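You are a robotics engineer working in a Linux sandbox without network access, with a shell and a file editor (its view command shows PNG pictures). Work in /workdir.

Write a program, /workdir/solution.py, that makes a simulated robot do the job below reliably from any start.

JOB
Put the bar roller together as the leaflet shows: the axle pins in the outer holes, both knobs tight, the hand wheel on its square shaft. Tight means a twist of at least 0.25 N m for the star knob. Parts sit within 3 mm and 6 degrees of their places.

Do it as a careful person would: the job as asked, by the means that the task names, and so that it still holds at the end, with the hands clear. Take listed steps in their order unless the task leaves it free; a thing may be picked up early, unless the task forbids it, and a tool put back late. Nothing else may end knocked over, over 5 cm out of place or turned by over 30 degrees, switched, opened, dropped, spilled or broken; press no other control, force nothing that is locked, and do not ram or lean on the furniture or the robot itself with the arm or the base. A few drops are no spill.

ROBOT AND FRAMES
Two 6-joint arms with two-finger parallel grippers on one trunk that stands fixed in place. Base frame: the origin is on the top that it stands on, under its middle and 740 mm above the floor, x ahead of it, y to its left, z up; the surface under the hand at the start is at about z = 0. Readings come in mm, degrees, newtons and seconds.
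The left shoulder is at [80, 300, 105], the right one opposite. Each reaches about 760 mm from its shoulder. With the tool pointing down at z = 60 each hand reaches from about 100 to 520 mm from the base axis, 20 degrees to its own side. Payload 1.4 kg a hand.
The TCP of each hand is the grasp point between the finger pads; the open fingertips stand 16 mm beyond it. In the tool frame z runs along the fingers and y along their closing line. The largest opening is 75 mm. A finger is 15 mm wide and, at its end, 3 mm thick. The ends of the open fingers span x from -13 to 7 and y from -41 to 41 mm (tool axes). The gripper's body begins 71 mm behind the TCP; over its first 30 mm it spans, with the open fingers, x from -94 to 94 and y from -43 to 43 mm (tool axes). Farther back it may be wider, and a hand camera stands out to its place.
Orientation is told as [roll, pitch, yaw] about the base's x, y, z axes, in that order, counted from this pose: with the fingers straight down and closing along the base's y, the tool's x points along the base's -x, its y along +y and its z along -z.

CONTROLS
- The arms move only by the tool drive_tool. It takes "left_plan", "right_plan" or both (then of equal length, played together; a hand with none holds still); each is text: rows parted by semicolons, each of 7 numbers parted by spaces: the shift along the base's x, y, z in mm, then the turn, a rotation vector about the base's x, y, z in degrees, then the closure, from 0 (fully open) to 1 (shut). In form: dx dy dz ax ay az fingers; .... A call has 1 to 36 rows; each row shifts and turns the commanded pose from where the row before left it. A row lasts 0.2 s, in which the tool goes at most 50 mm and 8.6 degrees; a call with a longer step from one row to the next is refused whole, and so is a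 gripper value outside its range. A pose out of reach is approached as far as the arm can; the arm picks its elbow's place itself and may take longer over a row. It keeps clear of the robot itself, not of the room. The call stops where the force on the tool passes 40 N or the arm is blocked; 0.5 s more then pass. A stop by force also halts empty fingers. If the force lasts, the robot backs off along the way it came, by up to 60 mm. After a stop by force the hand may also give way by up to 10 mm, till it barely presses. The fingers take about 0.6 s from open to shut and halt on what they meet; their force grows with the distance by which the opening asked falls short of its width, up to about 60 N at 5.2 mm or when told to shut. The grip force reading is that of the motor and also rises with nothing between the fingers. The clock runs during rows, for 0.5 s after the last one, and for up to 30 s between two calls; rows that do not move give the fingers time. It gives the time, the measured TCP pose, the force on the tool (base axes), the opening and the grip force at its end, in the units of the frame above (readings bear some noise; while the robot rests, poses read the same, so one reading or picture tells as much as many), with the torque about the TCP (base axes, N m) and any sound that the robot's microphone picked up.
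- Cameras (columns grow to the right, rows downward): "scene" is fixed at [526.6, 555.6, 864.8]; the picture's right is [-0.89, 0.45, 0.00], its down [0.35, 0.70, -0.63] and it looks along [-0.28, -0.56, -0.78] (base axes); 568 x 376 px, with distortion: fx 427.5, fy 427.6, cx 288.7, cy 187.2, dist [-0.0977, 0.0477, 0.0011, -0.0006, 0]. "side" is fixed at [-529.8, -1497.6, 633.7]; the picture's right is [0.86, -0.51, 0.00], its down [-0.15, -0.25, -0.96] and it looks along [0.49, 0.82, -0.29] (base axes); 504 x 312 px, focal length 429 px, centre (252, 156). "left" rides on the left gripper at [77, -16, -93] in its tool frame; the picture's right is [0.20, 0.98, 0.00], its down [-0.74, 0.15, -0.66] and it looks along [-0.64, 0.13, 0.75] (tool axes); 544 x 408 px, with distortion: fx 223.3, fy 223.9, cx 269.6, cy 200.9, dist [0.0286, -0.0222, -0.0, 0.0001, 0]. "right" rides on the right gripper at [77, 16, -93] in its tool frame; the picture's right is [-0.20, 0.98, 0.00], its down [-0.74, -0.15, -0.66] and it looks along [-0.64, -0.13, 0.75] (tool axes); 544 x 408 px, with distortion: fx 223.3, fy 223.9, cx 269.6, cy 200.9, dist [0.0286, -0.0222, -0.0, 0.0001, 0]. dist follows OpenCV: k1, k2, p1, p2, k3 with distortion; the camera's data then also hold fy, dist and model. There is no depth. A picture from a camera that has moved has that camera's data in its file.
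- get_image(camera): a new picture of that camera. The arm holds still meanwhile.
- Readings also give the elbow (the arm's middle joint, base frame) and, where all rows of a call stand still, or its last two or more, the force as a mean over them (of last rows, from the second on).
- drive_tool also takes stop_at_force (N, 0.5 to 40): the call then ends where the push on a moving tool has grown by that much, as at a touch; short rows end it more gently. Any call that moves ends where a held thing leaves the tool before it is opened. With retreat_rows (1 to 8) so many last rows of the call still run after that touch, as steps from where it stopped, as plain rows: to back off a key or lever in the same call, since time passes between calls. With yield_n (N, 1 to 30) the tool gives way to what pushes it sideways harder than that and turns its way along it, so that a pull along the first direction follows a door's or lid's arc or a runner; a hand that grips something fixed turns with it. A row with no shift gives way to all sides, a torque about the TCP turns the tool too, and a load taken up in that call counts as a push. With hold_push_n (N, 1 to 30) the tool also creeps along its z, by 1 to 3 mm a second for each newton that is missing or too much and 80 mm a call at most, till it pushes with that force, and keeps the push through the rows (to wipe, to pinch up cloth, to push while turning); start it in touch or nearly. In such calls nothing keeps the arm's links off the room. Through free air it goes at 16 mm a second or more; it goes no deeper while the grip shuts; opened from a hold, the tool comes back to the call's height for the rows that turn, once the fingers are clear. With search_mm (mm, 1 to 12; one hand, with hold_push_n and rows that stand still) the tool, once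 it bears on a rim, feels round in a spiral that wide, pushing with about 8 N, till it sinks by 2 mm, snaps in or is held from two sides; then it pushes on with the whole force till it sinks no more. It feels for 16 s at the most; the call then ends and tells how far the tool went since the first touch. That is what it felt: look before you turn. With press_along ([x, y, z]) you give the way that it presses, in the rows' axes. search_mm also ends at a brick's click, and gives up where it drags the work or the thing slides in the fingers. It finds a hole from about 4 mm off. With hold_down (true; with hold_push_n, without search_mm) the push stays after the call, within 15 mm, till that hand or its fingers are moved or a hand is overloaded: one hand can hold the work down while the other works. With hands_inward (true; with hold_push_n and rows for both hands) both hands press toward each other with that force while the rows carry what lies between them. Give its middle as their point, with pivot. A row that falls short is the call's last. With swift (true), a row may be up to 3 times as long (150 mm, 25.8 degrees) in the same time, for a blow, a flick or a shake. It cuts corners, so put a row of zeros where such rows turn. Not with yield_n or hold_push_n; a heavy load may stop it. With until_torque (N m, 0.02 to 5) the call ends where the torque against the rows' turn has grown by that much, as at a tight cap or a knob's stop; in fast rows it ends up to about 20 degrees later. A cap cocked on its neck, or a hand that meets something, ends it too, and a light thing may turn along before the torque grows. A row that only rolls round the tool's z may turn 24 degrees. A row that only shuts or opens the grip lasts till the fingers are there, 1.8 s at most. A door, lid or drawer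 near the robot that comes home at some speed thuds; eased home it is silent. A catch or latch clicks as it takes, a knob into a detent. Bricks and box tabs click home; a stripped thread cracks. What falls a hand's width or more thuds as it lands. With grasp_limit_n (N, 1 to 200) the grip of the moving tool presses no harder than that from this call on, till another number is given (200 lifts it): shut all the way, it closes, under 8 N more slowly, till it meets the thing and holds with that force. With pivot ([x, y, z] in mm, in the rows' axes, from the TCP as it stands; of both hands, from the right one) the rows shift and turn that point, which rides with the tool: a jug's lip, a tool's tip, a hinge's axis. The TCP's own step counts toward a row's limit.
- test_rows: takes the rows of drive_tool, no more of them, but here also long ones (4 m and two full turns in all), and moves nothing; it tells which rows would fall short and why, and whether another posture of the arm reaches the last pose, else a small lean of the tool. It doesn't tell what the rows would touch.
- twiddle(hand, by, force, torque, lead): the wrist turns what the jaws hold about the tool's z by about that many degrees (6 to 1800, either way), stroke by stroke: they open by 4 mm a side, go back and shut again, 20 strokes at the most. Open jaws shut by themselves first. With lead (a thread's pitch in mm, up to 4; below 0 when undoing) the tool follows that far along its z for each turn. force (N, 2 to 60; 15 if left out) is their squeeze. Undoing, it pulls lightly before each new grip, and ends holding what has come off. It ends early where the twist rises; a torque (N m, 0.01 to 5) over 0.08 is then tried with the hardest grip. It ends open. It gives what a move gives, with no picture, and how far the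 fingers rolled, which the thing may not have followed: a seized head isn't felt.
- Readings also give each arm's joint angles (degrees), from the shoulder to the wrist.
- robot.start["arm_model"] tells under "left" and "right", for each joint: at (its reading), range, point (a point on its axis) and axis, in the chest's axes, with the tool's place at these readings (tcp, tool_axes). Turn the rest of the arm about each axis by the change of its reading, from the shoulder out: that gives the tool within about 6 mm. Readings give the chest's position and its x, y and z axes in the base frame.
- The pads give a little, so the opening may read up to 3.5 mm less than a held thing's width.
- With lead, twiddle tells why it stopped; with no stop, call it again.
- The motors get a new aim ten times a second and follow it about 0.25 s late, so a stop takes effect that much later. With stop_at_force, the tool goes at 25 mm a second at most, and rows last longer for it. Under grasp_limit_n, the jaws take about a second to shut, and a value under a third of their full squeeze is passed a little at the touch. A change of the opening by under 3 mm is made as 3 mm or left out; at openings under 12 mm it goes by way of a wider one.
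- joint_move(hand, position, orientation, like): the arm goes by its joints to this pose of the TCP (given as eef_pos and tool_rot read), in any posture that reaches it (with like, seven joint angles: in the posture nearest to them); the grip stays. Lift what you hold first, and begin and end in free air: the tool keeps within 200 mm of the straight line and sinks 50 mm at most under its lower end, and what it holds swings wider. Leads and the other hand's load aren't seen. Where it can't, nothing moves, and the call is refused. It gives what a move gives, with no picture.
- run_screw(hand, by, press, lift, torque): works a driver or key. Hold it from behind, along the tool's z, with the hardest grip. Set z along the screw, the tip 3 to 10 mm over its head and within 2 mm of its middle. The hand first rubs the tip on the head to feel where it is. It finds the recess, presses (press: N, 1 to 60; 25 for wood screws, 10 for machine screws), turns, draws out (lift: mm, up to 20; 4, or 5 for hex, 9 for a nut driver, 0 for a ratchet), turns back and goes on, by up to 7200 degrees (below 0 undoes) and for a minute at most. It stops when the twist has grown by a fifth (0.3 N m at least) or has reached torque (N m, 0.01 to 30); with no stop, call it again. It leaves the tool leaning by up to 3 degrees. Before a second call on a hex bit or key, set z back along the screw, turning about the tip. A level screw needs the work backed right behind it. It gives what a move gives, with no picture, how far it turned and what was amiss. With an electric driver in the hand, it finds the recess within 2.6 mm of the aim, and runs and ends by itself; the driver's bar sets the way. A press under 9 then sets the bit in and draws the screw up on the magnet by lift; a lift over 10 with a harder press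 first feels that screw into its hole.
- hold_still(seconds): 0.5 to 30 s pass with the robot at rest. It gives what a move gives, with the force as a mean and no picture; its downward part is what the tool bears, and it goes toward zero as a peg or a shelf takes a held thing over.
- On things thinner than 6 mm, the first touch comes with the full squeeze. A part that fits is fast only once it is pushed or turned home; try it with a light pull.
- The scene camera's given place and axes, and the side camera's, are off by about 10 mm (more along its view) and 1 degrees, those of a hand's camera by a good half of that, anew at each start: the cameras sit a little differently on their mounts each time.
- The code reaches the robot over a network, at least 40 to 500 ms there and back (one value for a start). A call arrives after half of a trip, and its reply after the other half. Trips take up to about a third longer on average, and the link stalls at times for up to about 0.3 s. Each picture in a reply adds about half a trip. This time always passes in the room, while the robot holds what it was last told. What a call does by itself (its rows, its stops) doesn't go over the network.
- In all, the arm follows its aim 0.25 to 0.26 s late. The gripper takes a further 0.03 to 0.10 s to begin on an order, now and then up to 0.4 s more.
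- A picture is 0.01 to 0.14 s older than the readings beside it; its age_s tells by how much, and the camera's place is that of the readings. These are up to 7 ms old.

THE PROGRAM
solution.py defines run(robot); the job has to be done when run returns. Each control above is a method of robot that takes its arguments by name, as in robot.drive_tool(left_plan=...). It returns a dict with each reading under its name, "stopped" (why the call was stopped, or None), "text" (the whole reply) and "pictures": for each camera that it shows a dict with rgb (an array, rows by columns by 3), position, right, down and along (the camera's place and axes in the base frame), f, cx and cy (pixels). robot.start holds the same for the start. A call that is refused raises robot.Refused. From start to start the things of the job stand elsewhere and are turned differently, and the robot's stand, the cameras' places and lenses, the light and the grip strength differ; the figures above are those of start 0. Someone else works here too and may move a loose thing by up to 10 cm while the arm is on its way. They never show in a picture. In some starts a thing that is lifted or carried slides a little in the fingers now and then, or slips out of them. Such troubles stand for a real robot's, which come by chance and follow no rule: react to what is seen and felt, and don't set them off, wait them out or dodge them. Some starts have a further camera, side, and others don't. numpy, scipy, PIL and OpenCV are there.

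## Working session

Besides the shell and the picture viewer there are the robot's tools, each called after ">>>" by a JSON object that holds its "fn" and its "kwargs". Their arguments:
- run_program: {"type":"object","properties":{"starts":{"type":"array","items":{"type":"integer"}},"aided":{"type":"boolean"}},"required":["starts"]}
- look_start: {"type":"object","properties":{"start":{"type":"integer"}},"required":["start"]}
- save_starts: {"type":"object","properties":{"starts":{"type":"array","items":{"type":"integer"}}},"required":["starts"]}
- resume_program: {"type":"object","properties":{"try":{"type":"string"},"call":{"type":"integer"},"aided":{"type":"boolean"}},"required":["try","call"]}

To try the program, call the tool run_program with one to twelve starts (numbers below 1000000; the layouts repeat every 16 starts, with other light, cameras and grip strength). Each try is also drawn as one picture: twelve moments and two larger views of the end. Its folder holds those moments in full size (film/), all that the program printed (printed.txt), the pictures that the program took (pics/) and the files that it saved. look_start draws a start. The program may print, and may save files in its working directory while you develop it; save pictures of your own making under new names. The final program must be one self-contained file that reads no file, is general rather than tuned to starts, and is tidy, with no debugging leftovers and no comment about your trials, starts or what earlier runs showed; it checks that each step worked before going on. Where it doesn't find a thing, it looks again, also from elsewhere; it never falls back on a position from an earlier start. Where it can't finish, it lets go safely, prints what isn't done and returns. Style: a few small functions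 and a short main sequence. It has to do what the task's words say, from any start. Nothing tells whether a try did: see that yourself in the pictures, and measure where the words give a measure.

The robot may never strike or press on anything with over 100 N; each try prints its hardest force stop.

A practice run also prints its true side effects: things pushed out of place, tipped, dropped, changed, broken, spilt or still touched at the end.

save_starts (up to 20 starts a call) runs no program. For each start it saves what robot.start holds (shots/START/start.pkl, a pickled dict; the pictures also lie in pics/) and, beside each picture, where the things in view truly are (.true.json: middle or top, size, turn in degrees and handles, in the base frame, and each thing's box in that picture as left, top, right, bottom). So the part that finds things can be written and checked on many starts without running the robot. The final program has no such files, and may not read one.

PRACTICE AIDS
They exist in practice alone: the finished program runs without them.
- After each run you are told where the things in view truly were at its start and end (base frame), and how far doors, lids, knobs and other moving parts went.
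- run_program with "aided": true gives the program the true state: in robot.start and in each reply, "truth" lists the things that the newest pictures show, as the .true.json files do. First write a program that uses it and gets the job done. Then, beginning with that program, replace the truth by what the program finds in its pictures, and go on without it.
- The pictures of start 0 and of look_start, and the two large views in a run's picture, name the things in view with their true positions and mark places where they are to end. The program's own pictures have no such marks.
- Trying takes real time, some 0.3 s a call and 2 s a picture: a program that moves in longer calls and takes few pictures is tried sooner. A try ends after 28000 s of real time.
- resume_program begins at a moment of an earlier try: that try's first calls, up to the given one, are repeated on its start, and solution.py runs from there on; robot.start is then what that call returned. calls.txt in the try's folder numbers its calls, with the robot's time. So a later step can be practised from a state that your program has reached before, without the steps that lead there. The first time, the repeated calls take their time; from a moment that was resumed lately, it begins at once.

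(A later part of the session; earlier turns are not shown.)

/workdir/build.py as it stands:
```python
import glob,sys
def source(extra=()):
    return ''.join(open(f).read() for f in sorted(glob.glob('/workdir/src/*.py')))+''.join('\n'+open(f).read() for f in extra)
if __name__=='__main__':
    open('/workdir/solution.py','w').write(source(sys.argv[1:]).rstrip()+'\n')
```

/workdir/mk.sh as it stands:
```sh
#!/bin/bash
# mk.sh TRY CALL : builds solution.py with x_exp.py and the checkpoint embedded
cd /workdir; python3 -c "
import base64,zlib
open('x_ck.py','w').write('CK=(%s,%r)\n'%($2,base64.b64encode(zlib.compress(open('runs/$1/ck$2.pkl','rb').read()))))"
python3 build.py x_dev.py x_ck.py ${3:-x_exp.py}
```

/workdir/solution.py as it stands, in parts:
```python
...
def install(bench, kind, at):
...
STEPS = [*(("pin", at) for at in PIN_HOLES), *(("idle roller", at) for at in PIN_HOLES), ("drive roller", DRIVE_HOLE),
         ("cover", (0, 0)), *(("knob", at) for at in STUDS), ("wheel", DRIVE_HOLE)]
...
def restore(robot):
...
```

```bash
cd /workdir && cat src/i_work.py src/z_main.py; echo ------; cat x_dev.py mk.sh lg.sh x_ck.py; echo -----; cat t9.py t14.py V.py
```

```text
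# ---------------------------------------------------------------- looking

SURVEY = rad([(-7, -1, 82, 79, 88, 39), (-11, -11, 82, 79, 84, 80), (1, -19, 99, 81, 85, 77),
              (19, -11, 82, 79, 84, 80), (25, -11, 86, 80, 90, 0), (53, -13, 92, 81, 93, -37),
              (59, -19, 99, 81, 95, -77), (38, 0, 80, 77, 93, -82), (-5, -12, 88, 80, 90, -75)])
SEATED = spread(0.4, 0.4, 1, 0.5, 1, 3)
HELD, SLID = spread(0.7, 0.3, 1, 0.7, 1, 1.5), spread(1.5, 0.3, 1.5, 0.7, 2.5, 1.5)


def survey(bench):
    """Looks over the whole table with both hands, and finds whatever is not where it was known to be."""
    views = []
    for arm in bench.arms:
        if bench.base.known:
            travel(bench, arm, SURVEY[0])
        for q in SURVEY:
            arm.drive([q], rest=1)
            views.append(arm.look())
        arm.drive([PARK], rest=1)
        arm.learn_camera(views[-len(SURVEY):])
    for thing in bench.things:
        if thing.known and not thing.parent:
            thing.known = np.mean([bench.measure(view, thing) for view in bench.best_views(thing, views)[:4]]) > 0.4
    if not bench.base.known:
        bench.find(bench.base, views, spread(20, 20, 0.3, 0.1, 0.1, 5))
    for thing in bench.things[1:10]:
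        if not thing.known:
            bench.find(thing, views)
    for pin, x in zip(bench.all("pin"), (-20, -65)):
        if not pin.known:
            pin.put(shift(x, 0, 5), spread(0.7, 0.7, 0.3, 1, 1, 1), bench.all("block")[0])


def evidence(bench, view, part, *place):
    """Puts a part at a place, and tells how much the picture speaks for that."""
    part.put(*place)
    fit = bench.fit(view, part)
    return (fit.support - 0.4) * fit.count - fit.surprise ** 2 / 4 if fit else -99


def measure_load(bench, view, arm):
    """Measures the held part, allowing for its having slid or swung in the fingers; tells whether it is seen."""
    part, down, in_hand = arm.load, -arm.pose()[2, :3] * [1, 0, 1], (arm, (0, 0, 0))
    for swings in ([0], range(-30, 31, 6)):
        holds = [shift(*(drop * down)) @ turn(1, rad(swing)) @ arm.hold for drop in range(-4, 21, 4) for swing in swings]
        scores = [evidence(bench, view, part, hold, SLID, *in_hand) for hold in holds]
        if max(scores) > max(evidence(bench, view, part, arm.hold, HELD, *in_hand), 5) + 5:
            part.put(holds[np.argmax(scores)], SLID, *in_hand)
            if bench.measure(view, part):
                arm.hold = inv(arm.pose()) @ part.pose()
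                return True
        part.put(arm.hold, HELD, *in_hand)
        if bench.measure(view, part):
            return True
    return False


def review(bench, arm, part):
    """Takes a picture, and measures the machine and the part in it; tells whether the part was seen."""
    view = arm.look()
    for thing in bench.things:
        if thing.parent is bench.base:
            bench.belief.fade(thing.block, 0.9, SEATED)
        if thing is not part and thing.known and (bench.base in (thing, thing.parent) or thing is part.parent):
            bench.measure(view, thing)
    return measure_load(bench, view, arm) if part is arm.load else bench.measure(view, part)


# ---------------------------------------------------------------- handling parts

def take_hold(arm, part):
    job = JOBS[part.kind]
    arm.grip(0)
    if abs(arm.opening - job.width + 1) > 5:
        raise Trouble(f"the fingers missed the {part.kind}")
    held = inv(arm.pose()) @ part.pose()
    arm.load, arm.hold = part, shift(y=-carry(held, job.point)[1]) @ held
    part.put(arm.hold, HELD, arm, (0, 0, 0))


def release(bench, arm, seat, parent, spare=RELEASE):
    """Opens the hand over a seat, which is given in the parent's frame."""
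    part = arm.load
    turned = yaw_of(inv(parent.pose() @ seat if parent else seat) @ part.pose())
    part.put(seat @ turn(2, turned), SEATED, parent)
    arm.load = None
    arm.drive([arm.q])
    arm.grip(JOBS[part.kind].width + spare)


def pick(bench, plan):
    part, arm = plan.part, plan.arm
    grasp = lambda rise: shift(z=rise) @ part.pose() @ plan.grasp
    rise = rise_over(part, part.pose(), grasp(0))
    arm.grip(JOBS[part.kind].width + SPARE)
    travel(bench, arm, arm.joints(grasp(rise)))
    for height in (rise, 0, 0):
        if not review(bench, arm, part):
            raise Trouble(f"the {part.kind} is not where it was")
        arm.settle(grasp(height), within=0.6 + height / 20)
    take_hold(arm, part)
    review(bench, arm, part)
    arm.glide(shift(z=rise) @ arm.pose())
    review(bench, arm, part)


def height_over(bench, part, seat):
    return (inv(bench.base.pose()) @ part.pose() - seat)[2, 3]


def set_in(bench, arm, seat, stroke, slack=2.5):
    """Lowers the held part into its seat step by step; where it meets a rim, lifts it and aims anew."""
    part = arm.load
    height = lambda: height_over(bench, part, seat)
    tool = lambda rise: aside @ bench.base.pose() @ shift(z=rise) @ seat @ inv(part.pose()) @ arm.pose()
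    foot = lambda: carry(inv(arm.pose()), part.pose()[:3, 3])
    aside, misses = np.eye(4), 0
    travel(bench, arm, arm.joints(tool(stroke + 15)))
    for rise in (10, 3, 3):
        review(bench, arm, part)
        arm.settle(tool(stroke + rise), foot())
    while height() > 1:
        before = height()
        arm.glide(tool(max(before - 7, -4)), speed=3, learn=False)
        review(bench, arm, part)
        if before - height() < 1.5:
            if height() < slack:
                break
            misses += 1
            if misses > 12:
                raise Trouble(f"the {part.kind} does not go in")
            aside = shift(*(0.8 * max(misses - 3, 0) ** 0.5 * carry(turn(2, 2.4 * misses), X)))
            rise = height() + 4
            arm.glide(tool(rise), learn=False)
            review(bench, arm, part)
            arm.settle(tool(rise), foot())


def screw_down(bench, plan, seat):
    """Starts the held knob on its stud, and turns it stroke by stroke until the twist holds it still."""
    part, arm = plan.part, plan.arm
    height = lambda: height_over(bench, part, seat)
    tool = lambda angle, rise, grasp: bench.base.pose() @ seat @ shift(z=height() + rise) @ turn(2, -rad(angle)) @ grasp
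    for _ in range(4):
        set_in(bench, arm, seat, plan.stroke, plan.stroke + 2.5)
        arm.glide(tool(SWEEP, -2, inv(arm.hold)), learn=False)
        before = height()
        arm.glide(tool(SWEEP, 7, inv(arm.hold)), learn=False)
        if height() - before < 3:
            break
    else:
        raise Trouble("the knob does not catch its thread")
    for _ in range(30):
        release(bench, arm, seat @ shift(z=height()), bench.base, SPARE)
        arm.glide(tool(0, 0, plan.grasp), learn=False)
        review(bench, arm, part)
        arm.settle(tool(0, 0, plan.grasp), within=1.2)
        take_hold(arm, part)
        before = arm.pose()
        stopped = arm.glide(tool(SWEEP, 0, plan.grasp), learn=False, until_torque=TWIST)
        if stopped and "torque" in stopped and abs(yaw_of(arm.pose() @ inv(before))) < rad(15) and height() < 3:
            return
    raise Trouble("the knob does not get tight")


def let_go(bench, arm, seat, parent):
    part = arm.load
    release(bench, arm, seat, parent)
    review(bench, arm, part)
    arm.glide(shift(z=rise_over(part, part.pose(), arm.pose())) @ arm.pose(), learn=False)
    arm.rebase()
    review(bench, arm, part)


def clear_way(bench, arm):
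    for other in bench.arms:
        if other is not arm and norm(other.aim - PARK) > 0.01:
            travel(bench, other, PARK)


def move(bench, plan):
    arm, seat = plan.arm, inv(bench.base.pose()) @ plan.seat
    clear_way(bench, arm)
    pick(bench, plan)
    if plan.part.kind == "knob" and plan.stroke:
        screw_down(bench, plan, seat)
    else:
        set_in(bench, arm, seat, plan.stroke)
    if plan.stroke:
        let_go(bench, arm, seat, bench.base)
    else:
        let_go(bench, arm, plan.seat, None)


def measure_square(bench):
    """Looks closely at the drive roller's square, and returns its turn on the base."""
    roller, = bench.all("drive roller")
    seat = shift(*DRIVE_HOLE, JOBS[roller.kind].height)
    tools = bench.base.pose() @ seat @ shift(z=125) @ turn(2, rad(ROUND)) @ turn(1, -rad(15)) @ DOWN
    costs = [strain(Room(bench, arm), tools, 5, 75) for arm in bench.arms]
    k, n = np.unravel_index(np.argmin(costs), np.shape(costs))
    arm = bench.arms[k]
    clear_way(bench, arm)
    travel(bench, arm, arm.joints(tools[n]))
    arm.grip(60)
    review(bench, arm, roller)
    view = arm.look()
    poses = seat @ turn(2, rad(range(0, 90, 6)))
    scores = [evidence(bench, view, roller, pose, SEATED, bench.base) for pose in poses]
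    print(np.round(scores))
    roller.put(poses[np.argmax(scores)], SEATED, bench.base)
    bench.measure(view, roller)
    return yaw_of(inv(bench.base.pose()) @ roller.pose())


def install(bench, kind, at):
    for _ in range(8):
        try:
            yaw = measure_square(bench) if kind == "wheel" else 0
            seats = bench.base.pose() @ shift(*at, JOBS[kind].height) @ turn(2, yaw + rad(JOBS[kind].turns))
            plan = choose(bench, [t for t in bench.all(kind) if t.parent is not bench.base], seats)
            move(bench, plan)
            if plan.stroke:
                return
        except Trouble as trouble:
            print(trouble)
            if any(arm.load for arm in bench.arms):
                raise
            survey(bench)
    raise Trouble(f"the {kind} is not in place")


TWIST = 0.5
STEPS = [*(("pin", at) for at in PIN_HOLES), *(("idle roller", at) for at in PIN_HOLES), ("drive roller", DRIVE_HOLE),
         ("cover", (0, 0)), *(("knob", at) for at in STUDS), ("wheel", DRIVE_HOLE)]


def run(robot):
    bench = Bench(robot)
    for arm in bench.arms:
        arm.rebase()
    survey(bench)
    for kind, at in STEPS:
        install(bench, kind, at)
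------
# ---- development harness (not part of the final program)
import pickle, time, traceback, sys, copy
np.set_printoptions(precision=1, suppress=True, linewidth=200)
D6 = np.array([1, 1, 1, 57.3, 57.3, 57.3])
class Dev:
    n = 0; lines = []; fits = []; views = {}; bench = None; t = 0; calls = []; part = None; glides = []
def say(*a):
    Dev.lines.append(f'[{Dev.n} {Dev.t:.0f}s] ' + ' '.join(str(x) for x in a))
class Rec:
    def __init__(s, robot): s._r = robot; s.start = robot.start; s.Refused = robot.Refused
    def __getattr__(s, name):
        f = getattr(s._r, name)
        def call(**kw):
            r = f(**kw); Dev.n += 1; Dev.t = r.get('time', Dev.t)
            odd = [l for l in r['text'].split('\n') if ':' not in l or any(w in l for w in ('reach', 'stop', 'sound', 'short', 'heard', 'turned', 'roll'))]
            if odd and name != 'get_image': say('!!', name, odd)
            Dev.calls.append((Dev.n, name, kw, {k: v for k, v in r.items() if k != 'pictures'}))
            return r
        return call
def _wrap(owner, name, after, before=None):
    f = getattr(owner, name) if isinstance(owner, type) else owner[name]
    def g(*a, **k):
        if before: before(*a, **k)
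        r = f(*a, **k)
        if after: after(r, *a, **k)
        return r
    if isinstance(owner, type): setattr(owner, name, g)
    else: owner[name] = g
def _view(v, arm, picture):
    v.n = Dev.n; Dev.views[v.n] = ({k: x for k, x in picture.items() if k != 'rgb'}, arm.hand, arm.opening, arm.table_tone)
_wrap(Arm, 'view', _view)
NAMES = {'wheel': 'hand wheel', 'cover': 'cover plate', 'block': 'axle block', 'knob': 'star knob', 'pin': 'axle pin'}
def _true(b, t):
    T = [x for x in (Dev.calls[-1][3].get('truth') or []) if x['name'] == NAMES.get(t.kind, t.kind)]
    if not T: return ''
    p = t.pose()[:2, 3]; x = min(T, key=lambda x: norm(p - x['centre'][:2]))
    return 'TRUE %d %d z%d t%d y%d' % (*x['centre'][:2], x['foot_top_z'][0], x['tilt'], x['yaw'])
_wrap(globals(), 'pick', None, lambda b, p, *a: setattr(Dev, 'part', p.part))
def _rel(b, t):
    if t.parent in b.arms: return 'H%s B%s' % (step_of(inv(t.parent.pose()) @ t.pose() @ DOWN) * D6, step_of(inv(b.base.pose()) @ t.pose()) * D6)
    return ('B%s' % (step_of(inv(b.base.pose()) @ t.pose()) * D6)) if t.parent is b.base else str(step_of(t.pose()) * D6)
_fit0 = Bench.fit
def _fit(b, view, t):
    e = b.sight(view, t); f = _fit0(b, view, t); Dev.last = (e, f); return f
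Bench.fit = _fit
def _measure(r, b, view, t, *a, **k):
    e, f = Dev.last
    Dev.fits.append((view.n, t.kind, e, f and f.pose, b.sight(view, t), r, [(o.kind, b.sight(view, o)) for o in b.things if o.known and o is not t], inv(view.arm.lens())))
    if view.n == Dev.n and (f or r) and (not r or t.parent in b.arms or (t is not b.base and t.parent is not b.base) or t is Dev.part): say('  ', t.kind, 'ok' if r else 'NO', f and '%.2f/%.1f/%d' % (f.support, f.surprise, f.count), _rel(b, t) if t is not b.base else '', _true(b, t))
_wrap(Bench, 'measure', _measure)
_wrap(Bench, 'find', lambda r, b, t, *a, **k: say('find', t.kind, r, t.known and _rel(b, t)))
def _glide0(arm, *a, **k): Dev.q0, Dev.lead0 = arm.q, arm.lead.copy()
def _glide(r, arm, goal, *a, **k):
    Dev.glides.append((Dev.n, arm.hand, arm.load and arm.load.kind, k.get('learn', 1), r, Dev.q0, arm.joints(goal), arm.aim, arm.q, Dev.lead0))
    say('   glide', (arm.pose() - goal)[:3, 3], (step_of(inv(goal) @ arm.pose()) * D6)[3:], 'F', arm.reply[arm.hand + '_contact_force'], 'L' if k.get('learn', 1) else '')
_wrap(Arm, 'glide', _glide, _glide0)
_wrap(Arm, 'grip', lambda r, arm, o, **k: say('grip', arm.hand, o, '->', arm.opening, arm.reply[arm.hand + '_finger_force']))
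_wrap(globals(), 'travel', lambda r, b, arm, goal, *a: say('travel', arm.hand, np.degrees(goal), arm.pose()[:3, 3]))
_wrap(globals(), 'choose', lambda p, *a, **k: say('plan', p.part.kind, '%s %.1f tilt %.0f' % (p.arm.hand, p.cost, lean_of(DOWN @ p.grasp)), '' if p.stroke else 'RELAY %s' % (step_of(p.seat) * D6)))
_print = print
def print(*a): say('PRINT', *a); _print(*a)
def _check(b, *a):
    Dev.bench = b; say('STEP', *a)
    r = b.arms[0].robot
    for arm in b.arms: arm.robot = None; arm.reply = {k: x for k, x in arm.reply.items() if k != 'pictures'}
    state = dict(belief=vars(b.belief), arms=[{k: (b.things.index(x) if k == 'load' and x else x) for k, x in vars(arm).items() if k not in ('belief', 'chain')} for arm in b.arms], chains=[vars(a.chain) for a in b.arms],
                 things=[{k: ((b.things + b.arms).index(x) if k == 'parent' and x else x) for k, x in vars(t).items() if k not in ('belief', 'shape')} for t in b.things])
    pickle.dump(state, open(f'ck{Dev.n}.pkl', 'wb'))
    for arm in b.arms: arm.robot = r
_wrap(globals(), 'install', None, _check)
def restore(robot):
    import base64, zlib
    st = pickle.loads(zlib.decompress(base64.b64decode(CK[1]))); b = Bench.__new__(Bench); b.belief = Belief()
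    b.arms = [Arm.__new__(Arm) for _ in st['arms']]; b.things = [Thing.__new__(Thing) for _ in st['things']]; b.base = b.things[0]
    vars(b.belief).update(st['belief'])
< truncated lines 323-349 >
...2bJC40FJILT4f7YSEXxXLYqCL0xqw7j/JRn23rn7fDn4NSeW67fv1YIcRX67aFlNcRk4TIdTHPUsh4S7O8oSMT1VfRJT5wMyflGqm6kzr4nNyJ0j/OWWMFWsVihYMCagR9u9FfGH1Q0a8RfeXQ/wp9etBPBH0PUJ8ddaRR7xZ1OVE/EHXOUI8JdWNQ3wJ5+MgXRl4j8q+QJ4J4dsTdIj4QcUyIt8BzYTy/wjw75gMxb4H7K1wH4nyFcRXMu/xl5Y5UyjqaUH8XkWPUy21LNqmYaFBP39jPPNMjRS2Uz1Vb+UqSqnPhUX7R2XkUt8JovWcCZ+DyqQXiMZXnIb+uz2Fh+Hki3Nq4SvHjMVjfu0DWqTMGXkysCYh54ku8tzSI+pbvJcEHbGuXP7YkV8xkH1XfdSFDZuIPN3P6k4ezEYdfT/pAImdcYKGUO3SIeenIDU0CzedrDOGxDNScVQYpbXZDhEnm9LlEOE4K3pkvd8wJJ+dzljPHMzqQBMeXt25xnCVM/aebvpBaCNRk81h5o5HM07DXMMmvgwmjxsEkrhMkdOikrcq8E8Q4bKEG8wN3ctWBpn1/yykQFT9QxleXDU5Xnl27yZRJNC70qExRThHNb9VH5HZFwZnu+xdjk1gpRpMrOl36asDYyHeeTsIdYA52gchzgqSBY5KyZEE2ydijoSHYZwcTS4Ssk1gEqQqWtTZMNfLU3kGPmbsfllJdlNzGzE6WQJ2W1z6zq3mw7aNEB/PjU3+9PnROW112dqUU9XPh0MyZLlmq0VWfkc7uUyRsIcd0rYEHzI4uHH8f6Q0Mw4bP1jjnE4aiu/WyHispNm8mBAySJSnrH8SJ+6UKUa9GX6Yv2HOBMLMlFjmGXQKmVLUrEwtCwHOX4Dzt94yUpHtnlrVLiVM7TlLi9Nw/QPNzM14J46MkLYHPjs8pCvY6pIw0nDtH0Lcb/YXRBxX9GtFXDv2v0KcH/UTQ9wD12VFHGvVuUZcT9QNR5wz1mFA3BvUtkIePfGHkNSL/CnkiiGdH3C3iAxHHhHgLPBfG8yvMs2M+EPMWuL/CdSDOVxhXNEuo37wCCin6FtnTxd1aFK3dEia7S1QpCjHVXzR6pSjOsnXDTZqfyCI7RpiOrQYDfyauQwUR8P7dg49aa/eCyTRjr61ANvkqrOnhyOAMHVZPOaLCTkBiWMlHm0P7yOD7736nHFxgKMlpl6S7PVx++Ihru5E5hElJn87RDwcdjkiZQF0X+KYdXf2W4zPoZryzdXEvJ2dmnfd7DMwQt7cB7FvWuhDexN7OGZY4ErU8Y/4umR1wn0XCARyOkyGB9e/YL16Gq20hyl+CrpMeTjUzsvIyiK4K23lay5cEJvOttXM9Rl59rq5eOx1Owszsyy0bWuH1y2LjO2rVZFHc9Ud8i4uBUzGtQmvfMeLn9N56s8NxGHhtmmteJkDZaFLvNcM2BAZKT+k+Sr2FgnfGQkvVgqDYuPOZr0oF+Wxqnex+2g/Wu4ksb720jmogxnqUfr8K9c1e1dTArxLUJQKC4gaVpVB5M1Bi7FIJaZIadh23PP3X8fUw4WS+RZQStdnKfUdyhgJVtp8vXJDpJJkYYSoqNzQFjdFlUWvEfaF2bZ/VErMM8kX9QMqWBilKQdWIcaqbEoV37HAJVWoS6G47dh6mtpOE5dKXmdPuQpq9jXGC6iH4IDHWs2x8GXVAourgE6mNVIc7DcuH86aIuKLF+5FJc7Is0YWe0ScMVq9MXWWlUU3Ghk5cq4lRpKJvN/oLow8q+jWirxz6X6FPD/qJoO8B6rOjjjTq3aIuJ+oHos4Z6jGhbgzqWyAPH/nCyGtE/hXyRBDPjrhbxAcijgnxFngujOdXmGfHfCDmLXB/hetAnK8wrrb47JJU2xBKaX38ipvlGTe1LduQKfz8IqrRaPP7zhtvSFg4VUdf34g8WFlkeeilGTm26WbrzoXbYHDXUu6xHcqgMCiXBj0C8LjdfJBVWJW8CHelXa/JBjJXdz8WMnrZVDdgWmhQfLeJr8N2TZvvgLLXnliV7i3LySH3nlhnse9NzKrs6sELS4j+JoZd3FZz67yn0i6LBE4Bi9epc7oKynPr8JmwbzbysG8qulY0fVL5XswqtvIuI/J493f9aHZPYhF3LcJT3Aus/GJaX1Q5kVg1y1wWWWsiGmwc4bR+F/EYKhHMv8dPrnPfq779yZso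7Hn8aUhzM/S5HVma12MCdl8f8vdqGpBhG3+7nCFnwk8fyt5gfYGITD/grFhyBmxyqpIMxQ0J476Zw9PeijBITyiGCirwotOWV2OWhnDffK39PKsS1h+WF9HyeQkT7rEvNbjqYHvmPdenkrvI+p09gYn+yuQVa02Q9+i6v46vlKChFEjvh0VfuMzL7j4HwrGsxXYdNzis4+06LPhVmTc8VqjqMS8JvHrTaFugGtS6GC8+yDxAeLNsVo20TpBlMby0EpRxcGOjSUxWDQAN3/XnB146Emvbz44Rli6w+1qPF6PYeeLCBe9WTQ1C5ve9nps4gkn/YpFTJ+h1YDYz3Ec1VpK4zNf2s7TYAcGjoavNbtwCayd+0dCgPoK+3egvjD6o6NeIvnLof4U+Pegngr4HqM+OOtKod4u6nKgfiDpnqMeEujGob4E8fOQLI68R+VfIE0E8O+JuER+IOCbEW+C5MJ5fYZ4d84GYt8D9Fa4Dcb7CuPKbTObl8H4FYpJGXO+e3QcBFRV3/646Ei5TYHdPfLyJUZ+x5EYAMwx+oaxmXK9I+stZ2qc3M5DzZ/c75FkYE/5tyWxLvu8k4Qf3xlkL9DYNnLz81c+dCZZGf99nMc4G/ra7k5g6uWFKYSxrJd9t5fK3KqNmJlXKTG+rtYNLm8h3s5K7N9Zdhm6j1C9+YUUw7HFoyf4oUzDdu5RhtEcXDK8wPzuquA4MLGIXPu5xJCpMOgZvKvmBQZAjrcBrB9E5WpKwZswEnBuvFNrGOZJW2m6+GaorGZa8vO0arySMh7PtvzmsClarC9wErluQnddyGy6+swDuXQ+en5MzIpfOn3xX+8mBHH/p0eU5dgXGlL9eOCh6EYyhu/Pl9hyIpTBkMM09bw0732hJHzQig3Mr991anKBu+qSZOamLxJr3fqfZ1UE8RbR3Nj+/SspMWjLGTtBAejvHmhh1TxIyvG/V1h6Dv44vYYclVyhKt8gHu1L5rWbXiNL+kpidM1qkI2xdljcrDzR2srUtW8gGFsYWemZq402Olmrv/A3uQjHlVPRxmZtExZKyvCPhKShtTHws284PR7mlW5ZYhQFrtSftjd3usCP7q3FBYTHUdbJbqAvvg26HxK+si7SB9ZIR/cC0Jri9bV/aaCdHIhfrUp4eMiM9FtdvW3n1QDvT/iIHqVQy8IY5dCz0PkHfbvQXRh9U9GtEXzn0v0KfHvQTQd8D1GdHHWnUu0VdTtQPRJ0z1GNC3RjUt0AePvKFkdeI/CvkiSCeHXG3iA9EHBPiLfBcGM+vMM+O+UDMW+D+CteBOF9hXKksd2xN1r8PTSMcJcXfb0Ld16fJXz1iiZRJwXfPxwaw6obB6ys5diT/Ft2+xTVb4YS+cWsD/34y/jgxmr3EnZwy7wxdkK0PyVXrZ2dTlkPmRq+zchKioNHrXa+2YzOEqHxg9Nq2lRSZ3i6feLeFcEzVngrVawehlKsH04rq4AOMLlvBV0k0NhpLZ0dugy8qJiVGy8xI/AmZxYcspeBytMSKtWF6wPKYeTba7jgJezU60Xg7C45EeZQpCqaSUcegpMGF7pA9FDrTJeQAlcsDz5wq1iFnI5zf8dQfJddVIz7t/RoEe7k9P4ibahMdX0+2D2rG8G07fHRpdCR9wzMOIpnj5H6U4IZU3S4ilbXaNbSXSoSLNtxpXGJHjvClh6RlhsKFM0usg8WVydersUvdA2kpNKUfFe3OfID+/jh2q72TILTEPWc9gzVh727LHrKMgKEDo0Hj3sF/nd94BrUHnm6ZR6FVWMeexN0D58/WKI7TxEBaz1Ku9tltRNzXkda/RZBUmq4ckBmxBC+uYJsstUXUhAujucr7FlIzvQWYRgk9ZXHzaKAnUxL41Db6eysWkhnuq0+DRNwI/fT19PL9w6Cu7fdicXw38J7tC6pWbISH+VxRMyu9iZC5m9VLXmNQWaF2je7MPjCiNb4tXj9NtEvOc5NvX4hR3MkXzrb0FAceg0uZMil/fLvRXxh9UNGvEX3l0P8KfXrQTwR9D1CfHXWkUe8WdTlRPxB1zlCPCXVjUN8CefjIF0ZeI/KvkCeCeHbE3SI+EHFMiLfAc2E8v8I8O+YDMW+B+ytcB+J8hXEVXP9h/zZNJ8qxhXK/vug0/zS7gAQ6W989fmmWaSL700QS6H297Lz80/QT6FxsPR3SEug8HJ380xLoHX19vXzTEhjtAlw9/F09/ebe8vNwtXdMS03TpdFl0I9N2zFX2NvDNjjNRUSXQZfp1zuL93gFePpb/7p67gMmXbZfH9D7Onp7BKf9aHKBn7+Xt7ejw49G/R2D/NPMntLS0Pi77nFU5JdW2CQuu+hHH6wdHZ2svb38FPnNpSQ3iW8S5ZeWkBKXEeWX3CQrLmf5q4y/l5eHta+X/1wh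CXFZUX6xuZIKc/9JiMv8LmHv5elva+9v7eTlaz9Xv7nkj5p+lpUSV/hTi69PgOPPOiTkfnwqIf2zDgnJ3wW8vB09XT2dFfmlZMSlf73lNPe7oy9WO1f219tuXq6e/vy2ns4ejj96/qMjc1VJbRKX/1nvXO8lNonPtaEgIT7XxiYJcamfLWFPHD3svAJ/XCcr8eM+pDZt+nGNtLSM+FxXfF2dXf6HYRH7UUrqx7j8W6l/GxixX41I/Wxe4l9F/nNkfn7+q/Dc+Pyron+NjSSOzdy/Uljgz9jIy84Nwq/3/ntwfr3/H6Pz6yuT/t2xH4MjOdc/UX75n/e16ecQzf3z587/DI7kzy9ZWkLy1+hIi2/6NX78Pxvw47f18PAK5Lfl9w/w9eS3tfMK8Of3d3Hk/zEoa/34Q/i9nH48Cb8aFpOUmfvfcpG9i6OfP//cyLr6u3p5/uyd1J/vTOZHC79K2Ab97Lu55J9e/7hc9Pf4Sf7nG/iupeVcuPx4xtM0VYLMfkZjAtO/P+c/AlJTxT301tzPbU0V35dOP340VVz8pH/8OCYw/+OJ/1mcMvgrrjWbpW/9uo768MSPn0zHBLb/fvx/XfPN6VfNfy5WYfj1jmPC4n8Lh1+FK+oMR6NX1mlScn+/oEaFPNWsWLbP8Xfvf3/9c3eloPezCwlL/ys+0jRxpvn94b8/Bz/bwW5rNitX/7zdP1doqpj/7q+KMfuvj1RMEn7f7Aje7L9Fz8/6mrXxIt/K39X4P/1dlvkfcfTPYW/2/d28iova72Fn+WdA/eruDeyuzO9eUuqxK+z/Q3T9vOjPHf25Gr+BubH892D7NfK/x/lfI09Jw5Fn/kfkzQ39juZfo8v23+H3b2PP9t9B+B9P0e+Vw78PfszvcTT69KvPKiapv0aIclf69wgt/rfw/D36vx/eZt8uHP2B34+Y+N/F6a+vx0bldwdtw38PGMs/w/XXfeC4/qv7uzfhA/Kv4P1R9mfx8f+8W3zh+I+v67/K/fPj/yrn6JhA7+8b4O+CUyydp+1c2Ccw2gZ5OPJ7u3qmJTDYO3r6+/76olX8mn/fnN3vu1TRxMeCzs815HcpEbylPy8MsdT8YNvANM1mo99f89xfGQ//uUk6YZGTl9ePZ8rbOuQ/6jD+fWnAXPdcrBMWuzrM9czXy8PDcW7Stv1ferX199i72P8soIGV/Xnx++lxdHHUbDb7dZWLky6Ni/PP8kpYbNs/G//XsPxny6J4BY7H75b/96H40bJD83+2/Fe3/fvPRfN6vOhvblvF6f/7tpkcfF33/mfrgb8LNxvjVQb/vPX/bn2Xyr9a1w//z9b/3IVF+D9v3d5rr6Mv/9zyzd8RG/c2+N14UPLvi8T/2bhz+O/3TfDFv3/jVv/ZOA3Nf47Q78YX/Vhp8ge6ODp6YNv7sW0/rFr0n23bNP9+/8+Lzf/XsP+rbSz2u+2Ffv62vvzunl52f5qW+N30bpXflwj/s2lV7NIWfCH3b7dt1Py/No3F/temQ35X2OyCN/VXTdsN/v82vehnjNl5eNm7Y9vuWKMz///cthMW0P/PSn+0/ft5+j/bdgxIWORva+fhOPc3yHPuMWNwWahLE53msvjHhkBEd57u/LlfWBNonWTS4g79em++yzJ9fX2d73M/P//RpZnbscSpMe2qTlPJd9gI+f2M5McmJmGez/9QH8PcL+xxahKzPs68N4XDqaoxTjUGqYPU1ksTD7PSvlEO8ewFcZ+PlDXr7DdxSX6iZM1rPiVVlED9WeN8W9c9/0edeH+OfmIKO1oGqYrfvjq1XPxGiVV/pcNl+pHCJaZu/Fng0x/vt591MvzYH81tdP73al9M8fpX6g5RVJ47XTxyIp7aF1Tkbpv3kfKizDgpJW+KwltlOWimMEtx4+66YTH48VdX5/Zotv9TpbS6DDE/q7U54pRfys1kSCVvxh3KOgupH5jrL2jF5FCjyt5J+gkkUlPs3+WoP/WjOm7k8UjY7009lae6TeyaJKW3K1VlgWAwRZF22fKtYWHU+NoN70rcdlB0AyXusZb5UeQDdQ4fIc6Un91YYO/h5RcwN41pUoZakyxEplrneuZl+3Nf5+Ll8T/1kE6X7lcPwxfoRt56Mz5CsVIVPZO0dYAycqBisy3nfaqxQhVnp7+8SoQ0f3yzwCBlneybsGcFo9TV73roxwpVKMv0pa8qnjtJnZKz/GS95C71uIe/WeCOq9RXp753VDC+pUpMtQzQpW9Xofk/f8Z/3QH9z93q/9lP/cmexc5r2ymss3FbeDJfURuMcnjTMl5Qr1MTq6zkjFQyC4e4Nxi9o0Qr9xrdKGqjBGkLv1ij2kIxeOXcJC4i0fzka3prTa06VUZZdYRh8RD1puHA9uwVw5TZgKIrMstMm/9/+vkz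ilfruwjO7aL/X7vmHhXFdcfx5b1JbACPIMSgaEEQA9llF1h0kxleis6BKiI+goi8XEYCKw9fqBCrApYG1K2YnmAkxsbaHsHWNK0Cs5qQqGiCWDS+sBEk1spr61EbinYed2b2MTPLwuo5Oaf7B8vM/c1vvvd7f3vnfu4usdTSqHxxtB6PeJBorZqJH3ggk6mDIPxgMuJDHUi5cbuOwe0QHKHkpritIMCMwKtQAisZvDLEbRmF22GCuE0DrhxApQlvU0wpt5i3pUK8bYqUClJIOM24YSa8HUy0EyQtpXhbYsrbMpmCzK6QEvZIg8MIX0xwW0pkCJTKCEQlb8RN24EyMi6YYnMWck33InhwWx4epODBbSk3bsvCyO0TOaUMz6sIJe4eGkZaE0YMqCyE7RPtjTRYQW0zyMNIc0LJPYQXiMslSSQ7cOIyWDfA+dcAnqiUJMlx4zJAFhyXAeaNAJdpqGAQlaU2U1xmoO0T8M/ocJmmSfO4LEBsiePAVgK9XMN6aM43weX5nsC+/OPgn8J/gE5y4XLRdMB3iangriv/A3zkwmVokJY7k/aQkcKLy1ox2NLQ2tBX29IXceAyvVHBGCGAy7HU3blxmfGeD5fhSHqPINCENxeDnQl4ARAPL10EgiP+zYfLcOrroKe5XSB43Xu0nf/nXCtxLiqywS8yYD7UFj9lhnZRezqGn/xQRxviWsC8qBN+hIhQMX0hJwJSclivOLSY8C+rhd8loAVQsImWUVjDS8Qjt4YGNEusMQRkVg8/IwvpoTEZ6AGkbKKHk5eBPfrIzMopUgM5AATnwgkm9vCDMxitJH05tqycOFpOktZYjj5Es2r4OZpVw4/SwoMlEomM4lk1emyrJ4aXrFkx/IQLrAG28ovRR10BMfysbYEYQNyWiNFHb1YNP32zavgBHKgBNWqJGiecHLNyMgv1pGwbANHR9GWpB42lbKIHUEXLVVcbSDEoYC4pdHxRZpFqH/dOQC3O+VOrdsPeE13ehj/qbCLIR1XHj87+n+15ad3dbkj3rqtkY1kbZLPowa5e1ycQvOK4MrlFB621Q0PfeWMICpu1MGCxbTdJUqoj/Pk6Lz7q236rG1o6C6qof+0S1DN+fpNU9xjalipb69qtg0LOXNaU+w9B2e6TLuZOAPnq+fM9kzWr8zq7oXiX++LPC9qgMyuD0q57PoEyuqac7NLqoD8nu3WUzhiCMnIDaivsQb6/CFH9f48lO8eOW41d9urZOu1YLdZfkztn4o59mHvZtqnVut1Y6bKf11TNU2MDj4MC+nrXYkNX3Xxux8yBjtWVPYiJWQy5X3u8f83LauzUkE99bXsRNnD65jmvL0uhzh1xIt/iJZSCprlQx2LilaRqjldhQmxcddg5SXG/D6uan3E55mwM9krLgpVLd7Zhkk+Hfv/UKQS+0Dt0K6xgGdY5XLNJ96wfmjsZvX9kBwq1bTnzbkt2A9be+DQ5dmcb1Dqv5sNf3cuB3JakqwPxfKI1DTK7thBYJPii2Fj1lZDCkj0ZDScvnMNqpv7z0Vmc3l0O558YONCNKW/8+LePIxfB7ic/8utc0g9hP3xQMVj4BSYtVrikDGqxg4c3fp3y9zfhtN/E7oraJ8dkt4N7/H52F/PLiryp9bwHfWl3V5eSMUJ6z8TXQapVxHfoYKFkl4Ov/PgL5/yO+j/MOGqvDdovnWKz9wkWXpvw8ZzbdZDx8aD/J14dG0Vaak9Iha8qBZKWHElf3+InhsFF8EPdg92ReWIYJIUO3TkZvvU6204lLchenatR2Vc6FqSvylmVr9mLJ4sSg95hmp3kjwCI5RfP7h5+Zw8qOp4aTW0+/FtiqRq+nLqDuECVV5STQTzhN+KTBpE9ube1PEIkh6nsDkVqtX7r+1eu7TpWooaZe+PLS6ZxVlJv06XyPLoxLTM3g22UTBsurmv6hladm0nMyHSjNO0NpGNzArjSrjBbLbgrRDtAj7RT8gTZ9N/VKadcuTbJ8VmMUV0MMLuCaaduFD7z/BwD8Y1GcVjod+LZPeczRlZXxKyeTei3aiWhasGUo6kjdD2ekrGa6QNhNbqF8248taPVrx10u35Wg6pBy/WbpkTcqHYrBSWDVuo3RR8/4Xm2DBQMWq3f5B3d3prZDMoF1eg3/XjgjxnTtoJiQfdz9sB8rWRjG0XTxXN4ayUuXQWtGHeIt1ZKnRMUE1tHWCv4HFSowjmXmYPs12STP/dJW1WAM5sD+G7AH/FBAsAPdvAF1Ppc8AlxqbRNk7K79JU2mzWm+/RRNjbUx8dRvSofBz9NfKWDOnsd5+RgYg/EqT61AOazhyoJvimYJx+PPZWOeVlZBZljEDoGAZYIJT/zFw1Xct8SA+SPBCAScuDQdrpU0Q78T5SNiCrTG/hBPHpzZMXK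Lap8AywoPjVda41Ool1mRHr1jO9tedgPvXquP/br1qMmycF5jI4b6c0tEcmOhAOAMDAOEiRUbxyuE3+sYP13W2BBtfvztdbolVnrLU1q7Tgj60kmZ6wPRZSs9eWk7TiMjMl3keQtYaneRu1snA35Dp5dZro0Yt9R1HfJ5uJJSo+6OzvRw77MQ6Hc9nrrrzWJSjrO+7E4dBiyY9rVy2aeOfXZBKUk7rWW2ynuTJywOEORjO+k37TpSiTyOdR7NWrkm/HEv9qonSfOTJfM+q57ZVfhka4O7PXAhMhHrn0mycF5jI4b6c0tEcnWu9GeGBiBSCTW6mU/HxZW7MJb9tR7AMzdbtgzs/aX+n7w9uSFe5TPyFc/tqG+XX6rb4aSTgPOQ8jwPO9/Hd2tlJwIXLFroTNT9g2VfneGk1yUDc7B8a7RYjrPKO23p/aUgO2xSPxzKPy/bjJyzijOe7WWT6wlnfppTfToW7bshBOPJD4H31PNPGBLwRbsGLv00/Ld6DsBMACJyHLrP2ab+ASTj9HSBbBwx5Q87YYdM+s+PT8o3tn8XlacT+PVB+sfrmx/k5lvZrV8+tL3hyTM4zM6wSv6/R8enKLbt4fN+3avu6Rx7dKQK06nxWN8zCbrVf1yJPUFmv6UsKFkgZZPJ7W2sZLpF2eXZB042ANdoN4xz4jSPzU8kTOT+AXDduira4s0Q0dfZtrF6oGB5jNiZUrzab8V9TPGZnqlHfltHHA9FcmyuuumAgwOBUqdqk4/nnbDDpl13Q2LnXvrXh+223Hv6S3VbdDZD5HhuVGvMq7uoc5j7iDOp8Qj5Yuq72fT7er9d4OjYf/G8rwpM3/Z1DHb0k4blnqxXqlnITkv3nQtX5xVTa8AZgNTIRF29ZvBDWJmfqHNLgNxHhUuawdtdYzpmy61pzj8wk0ZlaaaFnHeZ3SlnlkU9D/bfMmL')
-----
from t7 import *
SEATS={'pin':PIN_HOLES,'idle roller':PIN_HOLES,'drive roller':[DRIVE_HOLE],'cover':[(0,0)],'knob':STUDS,'wheel':[DRIVE_HOLE]}
BASES={0:(315,-79),1:(214,-178),2:(315,-78),3:(316,-131),4:(265,-180),5:(316,21),6:(322,-25),7:(315,25),8:(325,-182),9:(315,-180),10:(316,-70),11:(316,-83),12:(318,-62),13:(318,-181),14:(317,-81),15:(316,-179)}
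def truth_bench(n):
    s=pickle.load(open(f'shots/{n}/start.pkl','rb')); r=R(); r.start=s; b=Bench(r); T=truths(n)
    b.base.put(shift(*BASES[n]),ON_TABLE)
    for t in b.things[1:]:
        x=[x for x in T if x['name']==NAMES.get(t.kind,t.kind)][0]; T.remove(x); yaw=rad(x['yaw']+(90 if t.kind in('cover','leaflet') else 0))
        p=shift(*x['centre'][:2],5 if t.kind=='pin' else 0)@turn(2,yaw)@shift({'cover':-27,'leaflet':-96}.get(t.kind,0))
        if x['tilt']>45: p=shift(*x['centre'][:2])@turn(2,rad(-16))@shift(-50.5,0,22)@ON_SIDE
        t.put(p,ON_TABLE)
    for a in b.arms: a.q=a.aim=PARK
    return b
if __name__=='__main__':
  for n in map(int,sys.argv[1:]):
    b=truth_bench(n); out=[]; t0=time.time()
    for kind,ats in SEATS.items():
        for at in ats:
          for rep in range(3):
            seat=b.base.pose()@shift(*at,JOBS[kind].height); t1=time.time()
            try: p=choose(b,[t for t in b.all(kind) if t.parent is not b.base],seat@turn(2,rad(JOBS[kind].turns)))
            except Trouble: out.append(kind[:2]+' NONE'); break
            out.append(kind[:2]+(' %s%.1f t%.0f r%.0f/%.0f'%(p.arm.hand[0],p.cost,lean_of(DOWN@p.grasp),*[np.degrees(p.arm.joints(x@p.grasp)[5]) for x in(p.part.pose(),p.seat)]))+('' if p.stroke else ' RELAY'+fmt(p.seat)+'%.0fs'%(time.time()-t1)))
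            if p.stroke: p.part.put(inv(b.base.pose())@p.seat,ON_TABLE,b.base); break
            p.part.put(p.seat,ON_TABLE)
    print(n,' | '.join(out),'%.0fs'%(time.time()-t0),flush=True)
from t9 import *
b=truth_bench(8); arm=b.arms[1]; part=min(b.all('knob'),key=lambda t:t.pose()[0,3]); room=Room(b,arm); p=part.pose()[:3,3]
az=np.arctan2(p[1]+300,p[0]-60)
for side in (0,10,20):
  print('side',side)
  for tilt in (-40,-30,-20,-10,0,10,20,30,40):
    out=[]
    for yaw in range(-120,121,15):
        best=None
        for sg in (1,-1):
            T=shift(*p[:2],20)@turn(2,az+rad(yaw))@turn(0,sg*rad(side))@turn(1,-rad(tilt))@DOWN; q=arm.joints(T); m=arm.chain.margin(q)
            if m<1: continue
            sk=np.r_[gripper_shape(51).skin,CAMERA.skin]; w=carry(T,sk); d=norm(w[w[:,2]<150][:,:2]-[60,-300],axis=1).min()
            up=carry(arm.chain.links(q)[0],np.outer(np.arange(0,264,8),Z)); du=norm(up[:,None]-w,axis=2).min()
            if best is None or min(d,du)>min(best[1:]): best=(m,d,du)
        out.append('   --   ' if best is None else '%2.0f/%2.0f/%2.0f'%best)
    print('%3d'%tilt,' '.join(out))
from S import *
import sys,os,json,glob as _g
class Try:
    def __init__(s,d):
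        s.d=d if d.startswith('runs') else 'runs/'+d
        s.views,s.fits,s.calls=pickle.load(open(s.d+'/log.pkl','rb'))
        pics=sorted((f for f in _g.glob(s.d+'/pics/*.json') if not f.endswith('true.json')),key=lambda f:int(os.path.basename(f).split('_')[0]))
        J=[(f,json.load(open(f))) for f in pics]; s.file={}; k=len(J)-1
        for n in sorted(s.views,reverse=True):
            p,h=s.views[n][:2]
            while k>=0 and not (h in J[k][0] and np.allclose(J[k][1]['position'],p['position'],atol=.06)): k-=1
            s.file[n]=J[k][0][:-5]+'.png'; k-=1
    def view(s,n):
        p,h,op,tone=s.views[n]; v=View({**p,'rgb':cv2.imread(s.file[n])[:,:,::-1]}); v.gripper=gripper_shape(round(op)); v.hand=h; v.opening=op; return v
    def items(s,n,which=4):
        v=s.view(n); out=[]
        for f in s.fits:
            if f[0]==n:
                bl=[(v.gripper,f[7],2)]+[(SHAPES[k],p,.5) for k,p in f[6]]
                out.append((f[1],SHAPES[f[1]],f[which] if f[which] is not None else f[4],bl))
        return v,out
    def show(s,n,kinds=None,which=4,box=None,scale=2,gam=1,marks=True):
        v,it=s.items(n,which); it=[i[1:] for i in it if kinds is None or i[0] in kinds]
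        im=show(v,it if marks else [],scale,crop=False,gam=gam)
        if box: im=im[box[1]*scale:box[3]*scale,box[0]*scale:box[2]*scale]
        return im
if __name__=='__main__':
    T=Try(sys.argv[1]); ns=[int(a) for a in sys.argv[2].split(',')]; box=eval(os.environ.get('BOX','None')); sc=int(os.environ.get('SC',1 if len(ns)>2 and not box else 2))
    mont([T.show(n,box=box,scale=sc,which=int(os.environ.get('W',4)),gam=float(os.environ.get('G',1)),marks=not os.environ.get('RAW')) for n in ns],int(os.environ.get('C',min(3,len(ns)))),labels=ns)
```

```bash
cd /workdir && tail -n 22 x_dev.py | cut -c1-260; echo; cat mk.sh lg.sh; cat x_exp.py | cut -c1-200; ls runs; cat t7.py | head -30
```

```text
def restore(robot):
    import base64, zlib
    st = pickle.loads(zlib.decompress(base64.b64decode(CK[1]))); b = Bench.__new__(Bench); b.belief = Belief()
    b.arms = [Arm.__new__(Arm) for _ in st['arms']]; b.things = [Thing.__new__(Thing) for _ in st['things']]; b.base = b.things[0]
    vars(b.belief).update(st['belief'])
    for a, d, c in zip(b.arms, st['arms'], st['chains']):
        vars(a).update(d); a.belief = b.belief; a.robot = robot; a.chain = Chain.__new__(Chain); vars(a.chain).update(c); a.load = None if d['load'] is None else b.things[d['load']]
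    for t, d in zip(b.things, st['things']):
        vars(t).update(d); t.belief = b.belief; t.shape = SHAPES[t.kind]; t.parent = None if d['parent'] is None else (b.things + b.arms)[d['parent']]
    Dev.n = CK[0]; Dev.bench = b
    return b
_run = run
def run(robot):
    t0 = time.process_time()
    try: globals().get('experiment', _run)(Rec(robot))
    except BaseException:
        say(traceback.format_exc()); print(traceback.format_exc().strip().split("\n")[-1])
    if Dev.bench: _check(Dev.bench, 'END')
    print('calls', Dev.n, 'sim %.0f s' % Dev.t, 'cpu %.0f s' % (time.process_time() - t0))
    open('log.txt', 'w').write('\n'.join(Dev.lines) + '\n')
    pickle.dump(Dev.glides, open('glides.pkl', 'wb'))
    pickle.dump((Dev.views, Dev.fits, Dev.calls), open('log.pkl', 'wb'))

#!/bin/bash
# mk.sh TRY CALL : builds solution.py with x_exp.py and the checkpoint embedded
cd /workdir; python3 -c "
import base64,zlib
open('x_ck.py','w').write('CK=(%s,%r)\n'%($2,base64.b64encode(zlib.compress(open('runs/$1/ck$2.pkl','rb').read()))))"
python3 build.py x_dev.py x_ck.py ${3:-x_exp.py}
#!/bin/bash
# lg.sh try from to [grep -v pattern]
awk -v a=$2 -v b=$3 '{n=substr($1,2)+0; if (substr($1,1,1)=="[" && n>=a && n<=b) print}' runs/$1/log.txt | grep -v -E "${4:-zzzz}" | sed -E 's/^\[([0-9]+) [0-9]+s\]/\1/; s/ +/ /g; s/\[ /[/g; s/ \]/]/g; s/-0\. /0 /g; s/\. / /g' | cut -c1-${W:-190}
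def experiment(robot):
    b = restore(robot)
    for kind, at in STEPS[6:]: install(b, kind, at)
002_start1
003_start0
004_start0
005_start0
006_start0
007_start0
007_start1
007_start2
007_start3
007_start4
007_start5
007_start6
007_start7
008_start10
008_start11
008_start12
008_start13
008_start14
008_start15
008_start8
008_start9
009_start0
010_start0
010_start5
011_start0
012_start0
012_start13
012_start3
012_start6
013_start0
013_start10
013_start11
013_start3
013_start6
013_start7
014_start0
014_start10
014_start11
014_start12
014_start14
014_start6
015_start11
016_start11
017_start11
018_start11
from S import *
import time,sys,os
class R: pass
NAMES={'wheel':'hand wheel','cover':'cover plate','block':'axle block','knob':'star knob','pin':'axle pin'}
def setup(n):
    s,L=survey(n); r=R(); r.start=s; b=Bench(r)
    for a in b.arms:
        V=[a.view(l['pic']) for l in L if l['h']==a.hand]; a.learn_camera(V); b.views=getattr(b,'views',[])+V
    return b
def fmt(p): return '(%.0f,%.0f,%.0f°%s)'%(p[0,3],p[1,3],np.degrees(yaw_of(p)),' L' if lean_of(p)>45 else '')
def err(t,n):
    c={'cover':(27,0,0),'leaflet':(96,0,0),'drive roller':(0,0,50.5)}.get(t.kind,(0,0,0)); p=carry(t.pose(),c)
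    T=[x for x in truths(n) if x['name']==NAMES.get(t.kind,t.kind)]
    if not T: return None
    x=min(T,key=lambda x:norm(p[:2]-x['centre'][:2])); dy=np.degrees(yaw_of(t.pose()))-x['yaw']-(90 if t.kind in('cover','leaflet') else 0)
    return np.r_[p[:2]-x['centre'][:2],wrap(dy,{'knob':72,'wheel':90,'drive roller':90,'idle roller':1e-6}.get(t.kind,360))]
if __name__=='__main__':
    for n in map(int,sys.argv[1:]):
        t0=time.time(); b=setup(n); out=[]
        for t in b.things[:int(os.environ.get('N',10))]:
            ok=b.find(t,b.views,spread(20,20,.3,.1,.1,5) if t is b.base else ON_TABLE); r=sorted(b.ranking,key=lambda r:-r[0]-r[1]); e=err(t,n)
            far=[x for x in r if norm((x[2]-r[0][2])[:2,3])>35][:1]
            out.append(f"{t.kind[:2]}{'' if ok else '!!'} {r[0][0]:.2f}/{r[0][1]:.2f}"+(f"[{far[0][0]:.1f}/{far[0][1]:.1f}]" if far else '')+('' if e is None else '(%.0f,%.0f,%.0f)'%tuple(e)))
        print(n,' '.join(out).replace('0.','.'),'%.0fs'%(time.time()-t0),flush=True)
```

View /workdir/start0/pics/000_scene.png

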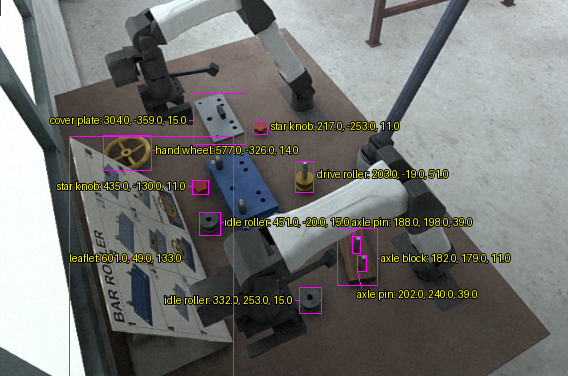

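```bash
cd /workdir && cat > x_exp.py <<'E'
def experiment(robot):
    b = restore(robot)
    for kind, at in STEPS[8:]: install(b, kind, at)
E
./mk.sh 014_start11 445 && ls -la solution.py
```

```text
-rw-r--r-- 1 agent agent 162278 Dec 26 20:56 solution.py
```

>>> {"fn": "resume_program", "kwargs": {"try": "014_start11", "call": 445, "aided": true}}

```text
start 11: the program ran to its end; ended at 633 s after 113 calls; force stops 0; side effects: none; picture: runs/019_start11/film.png
truly, at the start (base frame, mm): axle pin middle [246.0, 244.0, 39.0], turned -114.0 degrees; idle roller middle [457.0, -22.0, 15.0], turned -144.0 degrees; axle pin middle [228.0, 203.0, 39.0], turned -114.0 degrees; idle roller middle [343.0, 126.0, 15.0], turned 176.0 degrees; drive roller middle [182.0, -16.0, 51.0], turned -36.0 degrees; cover plate middle [261.0, -393.0, 15.0], turned -122.0 degrees; hand wheel middle [469.0, -312.0, 14.0], turned 178.0 degrees; star knob middle [467.0, -105.0, 11.0], turned -79.0 degrees; star knob middle [424.0, -198.0, 11.0], turned -151.0 degrees; axle block middle [220.0, 185.0, 11.0], turned -114.0 degrees; leaflet middle [606.0, 40.0, 133.0], turned -90.0 degrees
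truly, at the end (base frame, mm): axle pin middle [316.0, -146.0, 46.0], turned -76.0 degrees; idle roller middle [316.0, -146.0, 43.0], turned -97.0 degrees; axle pin middle [316.0, -14.0, 46.0], turned -166.0 degrees; idle roller middle [315.0, -13.0, 43.0], turned 178.0 degrees; drive roller middle [368.0, -80.0, 64.0], turned 61.0 degrees; cover plate middle [343.0, -79.0, 74.0], turned -90.0 degrees; hand wheel middle [368.0, -80.0, 108.0], turned -116.0 degrees; star knob middle [467.0, -105.0, 11.0], turned -79.0 degrees; star knob middle [424.0, -198.0, 11.0], turned -151.0 degrees; axle block middle [220.0, 185.0, 11.0], turned -114.0 degrees; leaflet middle [606.0, 40.0, 133.0], turned -90.0 degrees
[ 8.  6. -1.  6.  3. 12. 14. 15. 13. 21. 25. 26. 23. 16.  9.]
calls 558 sim 633 s cpu 45 s
```

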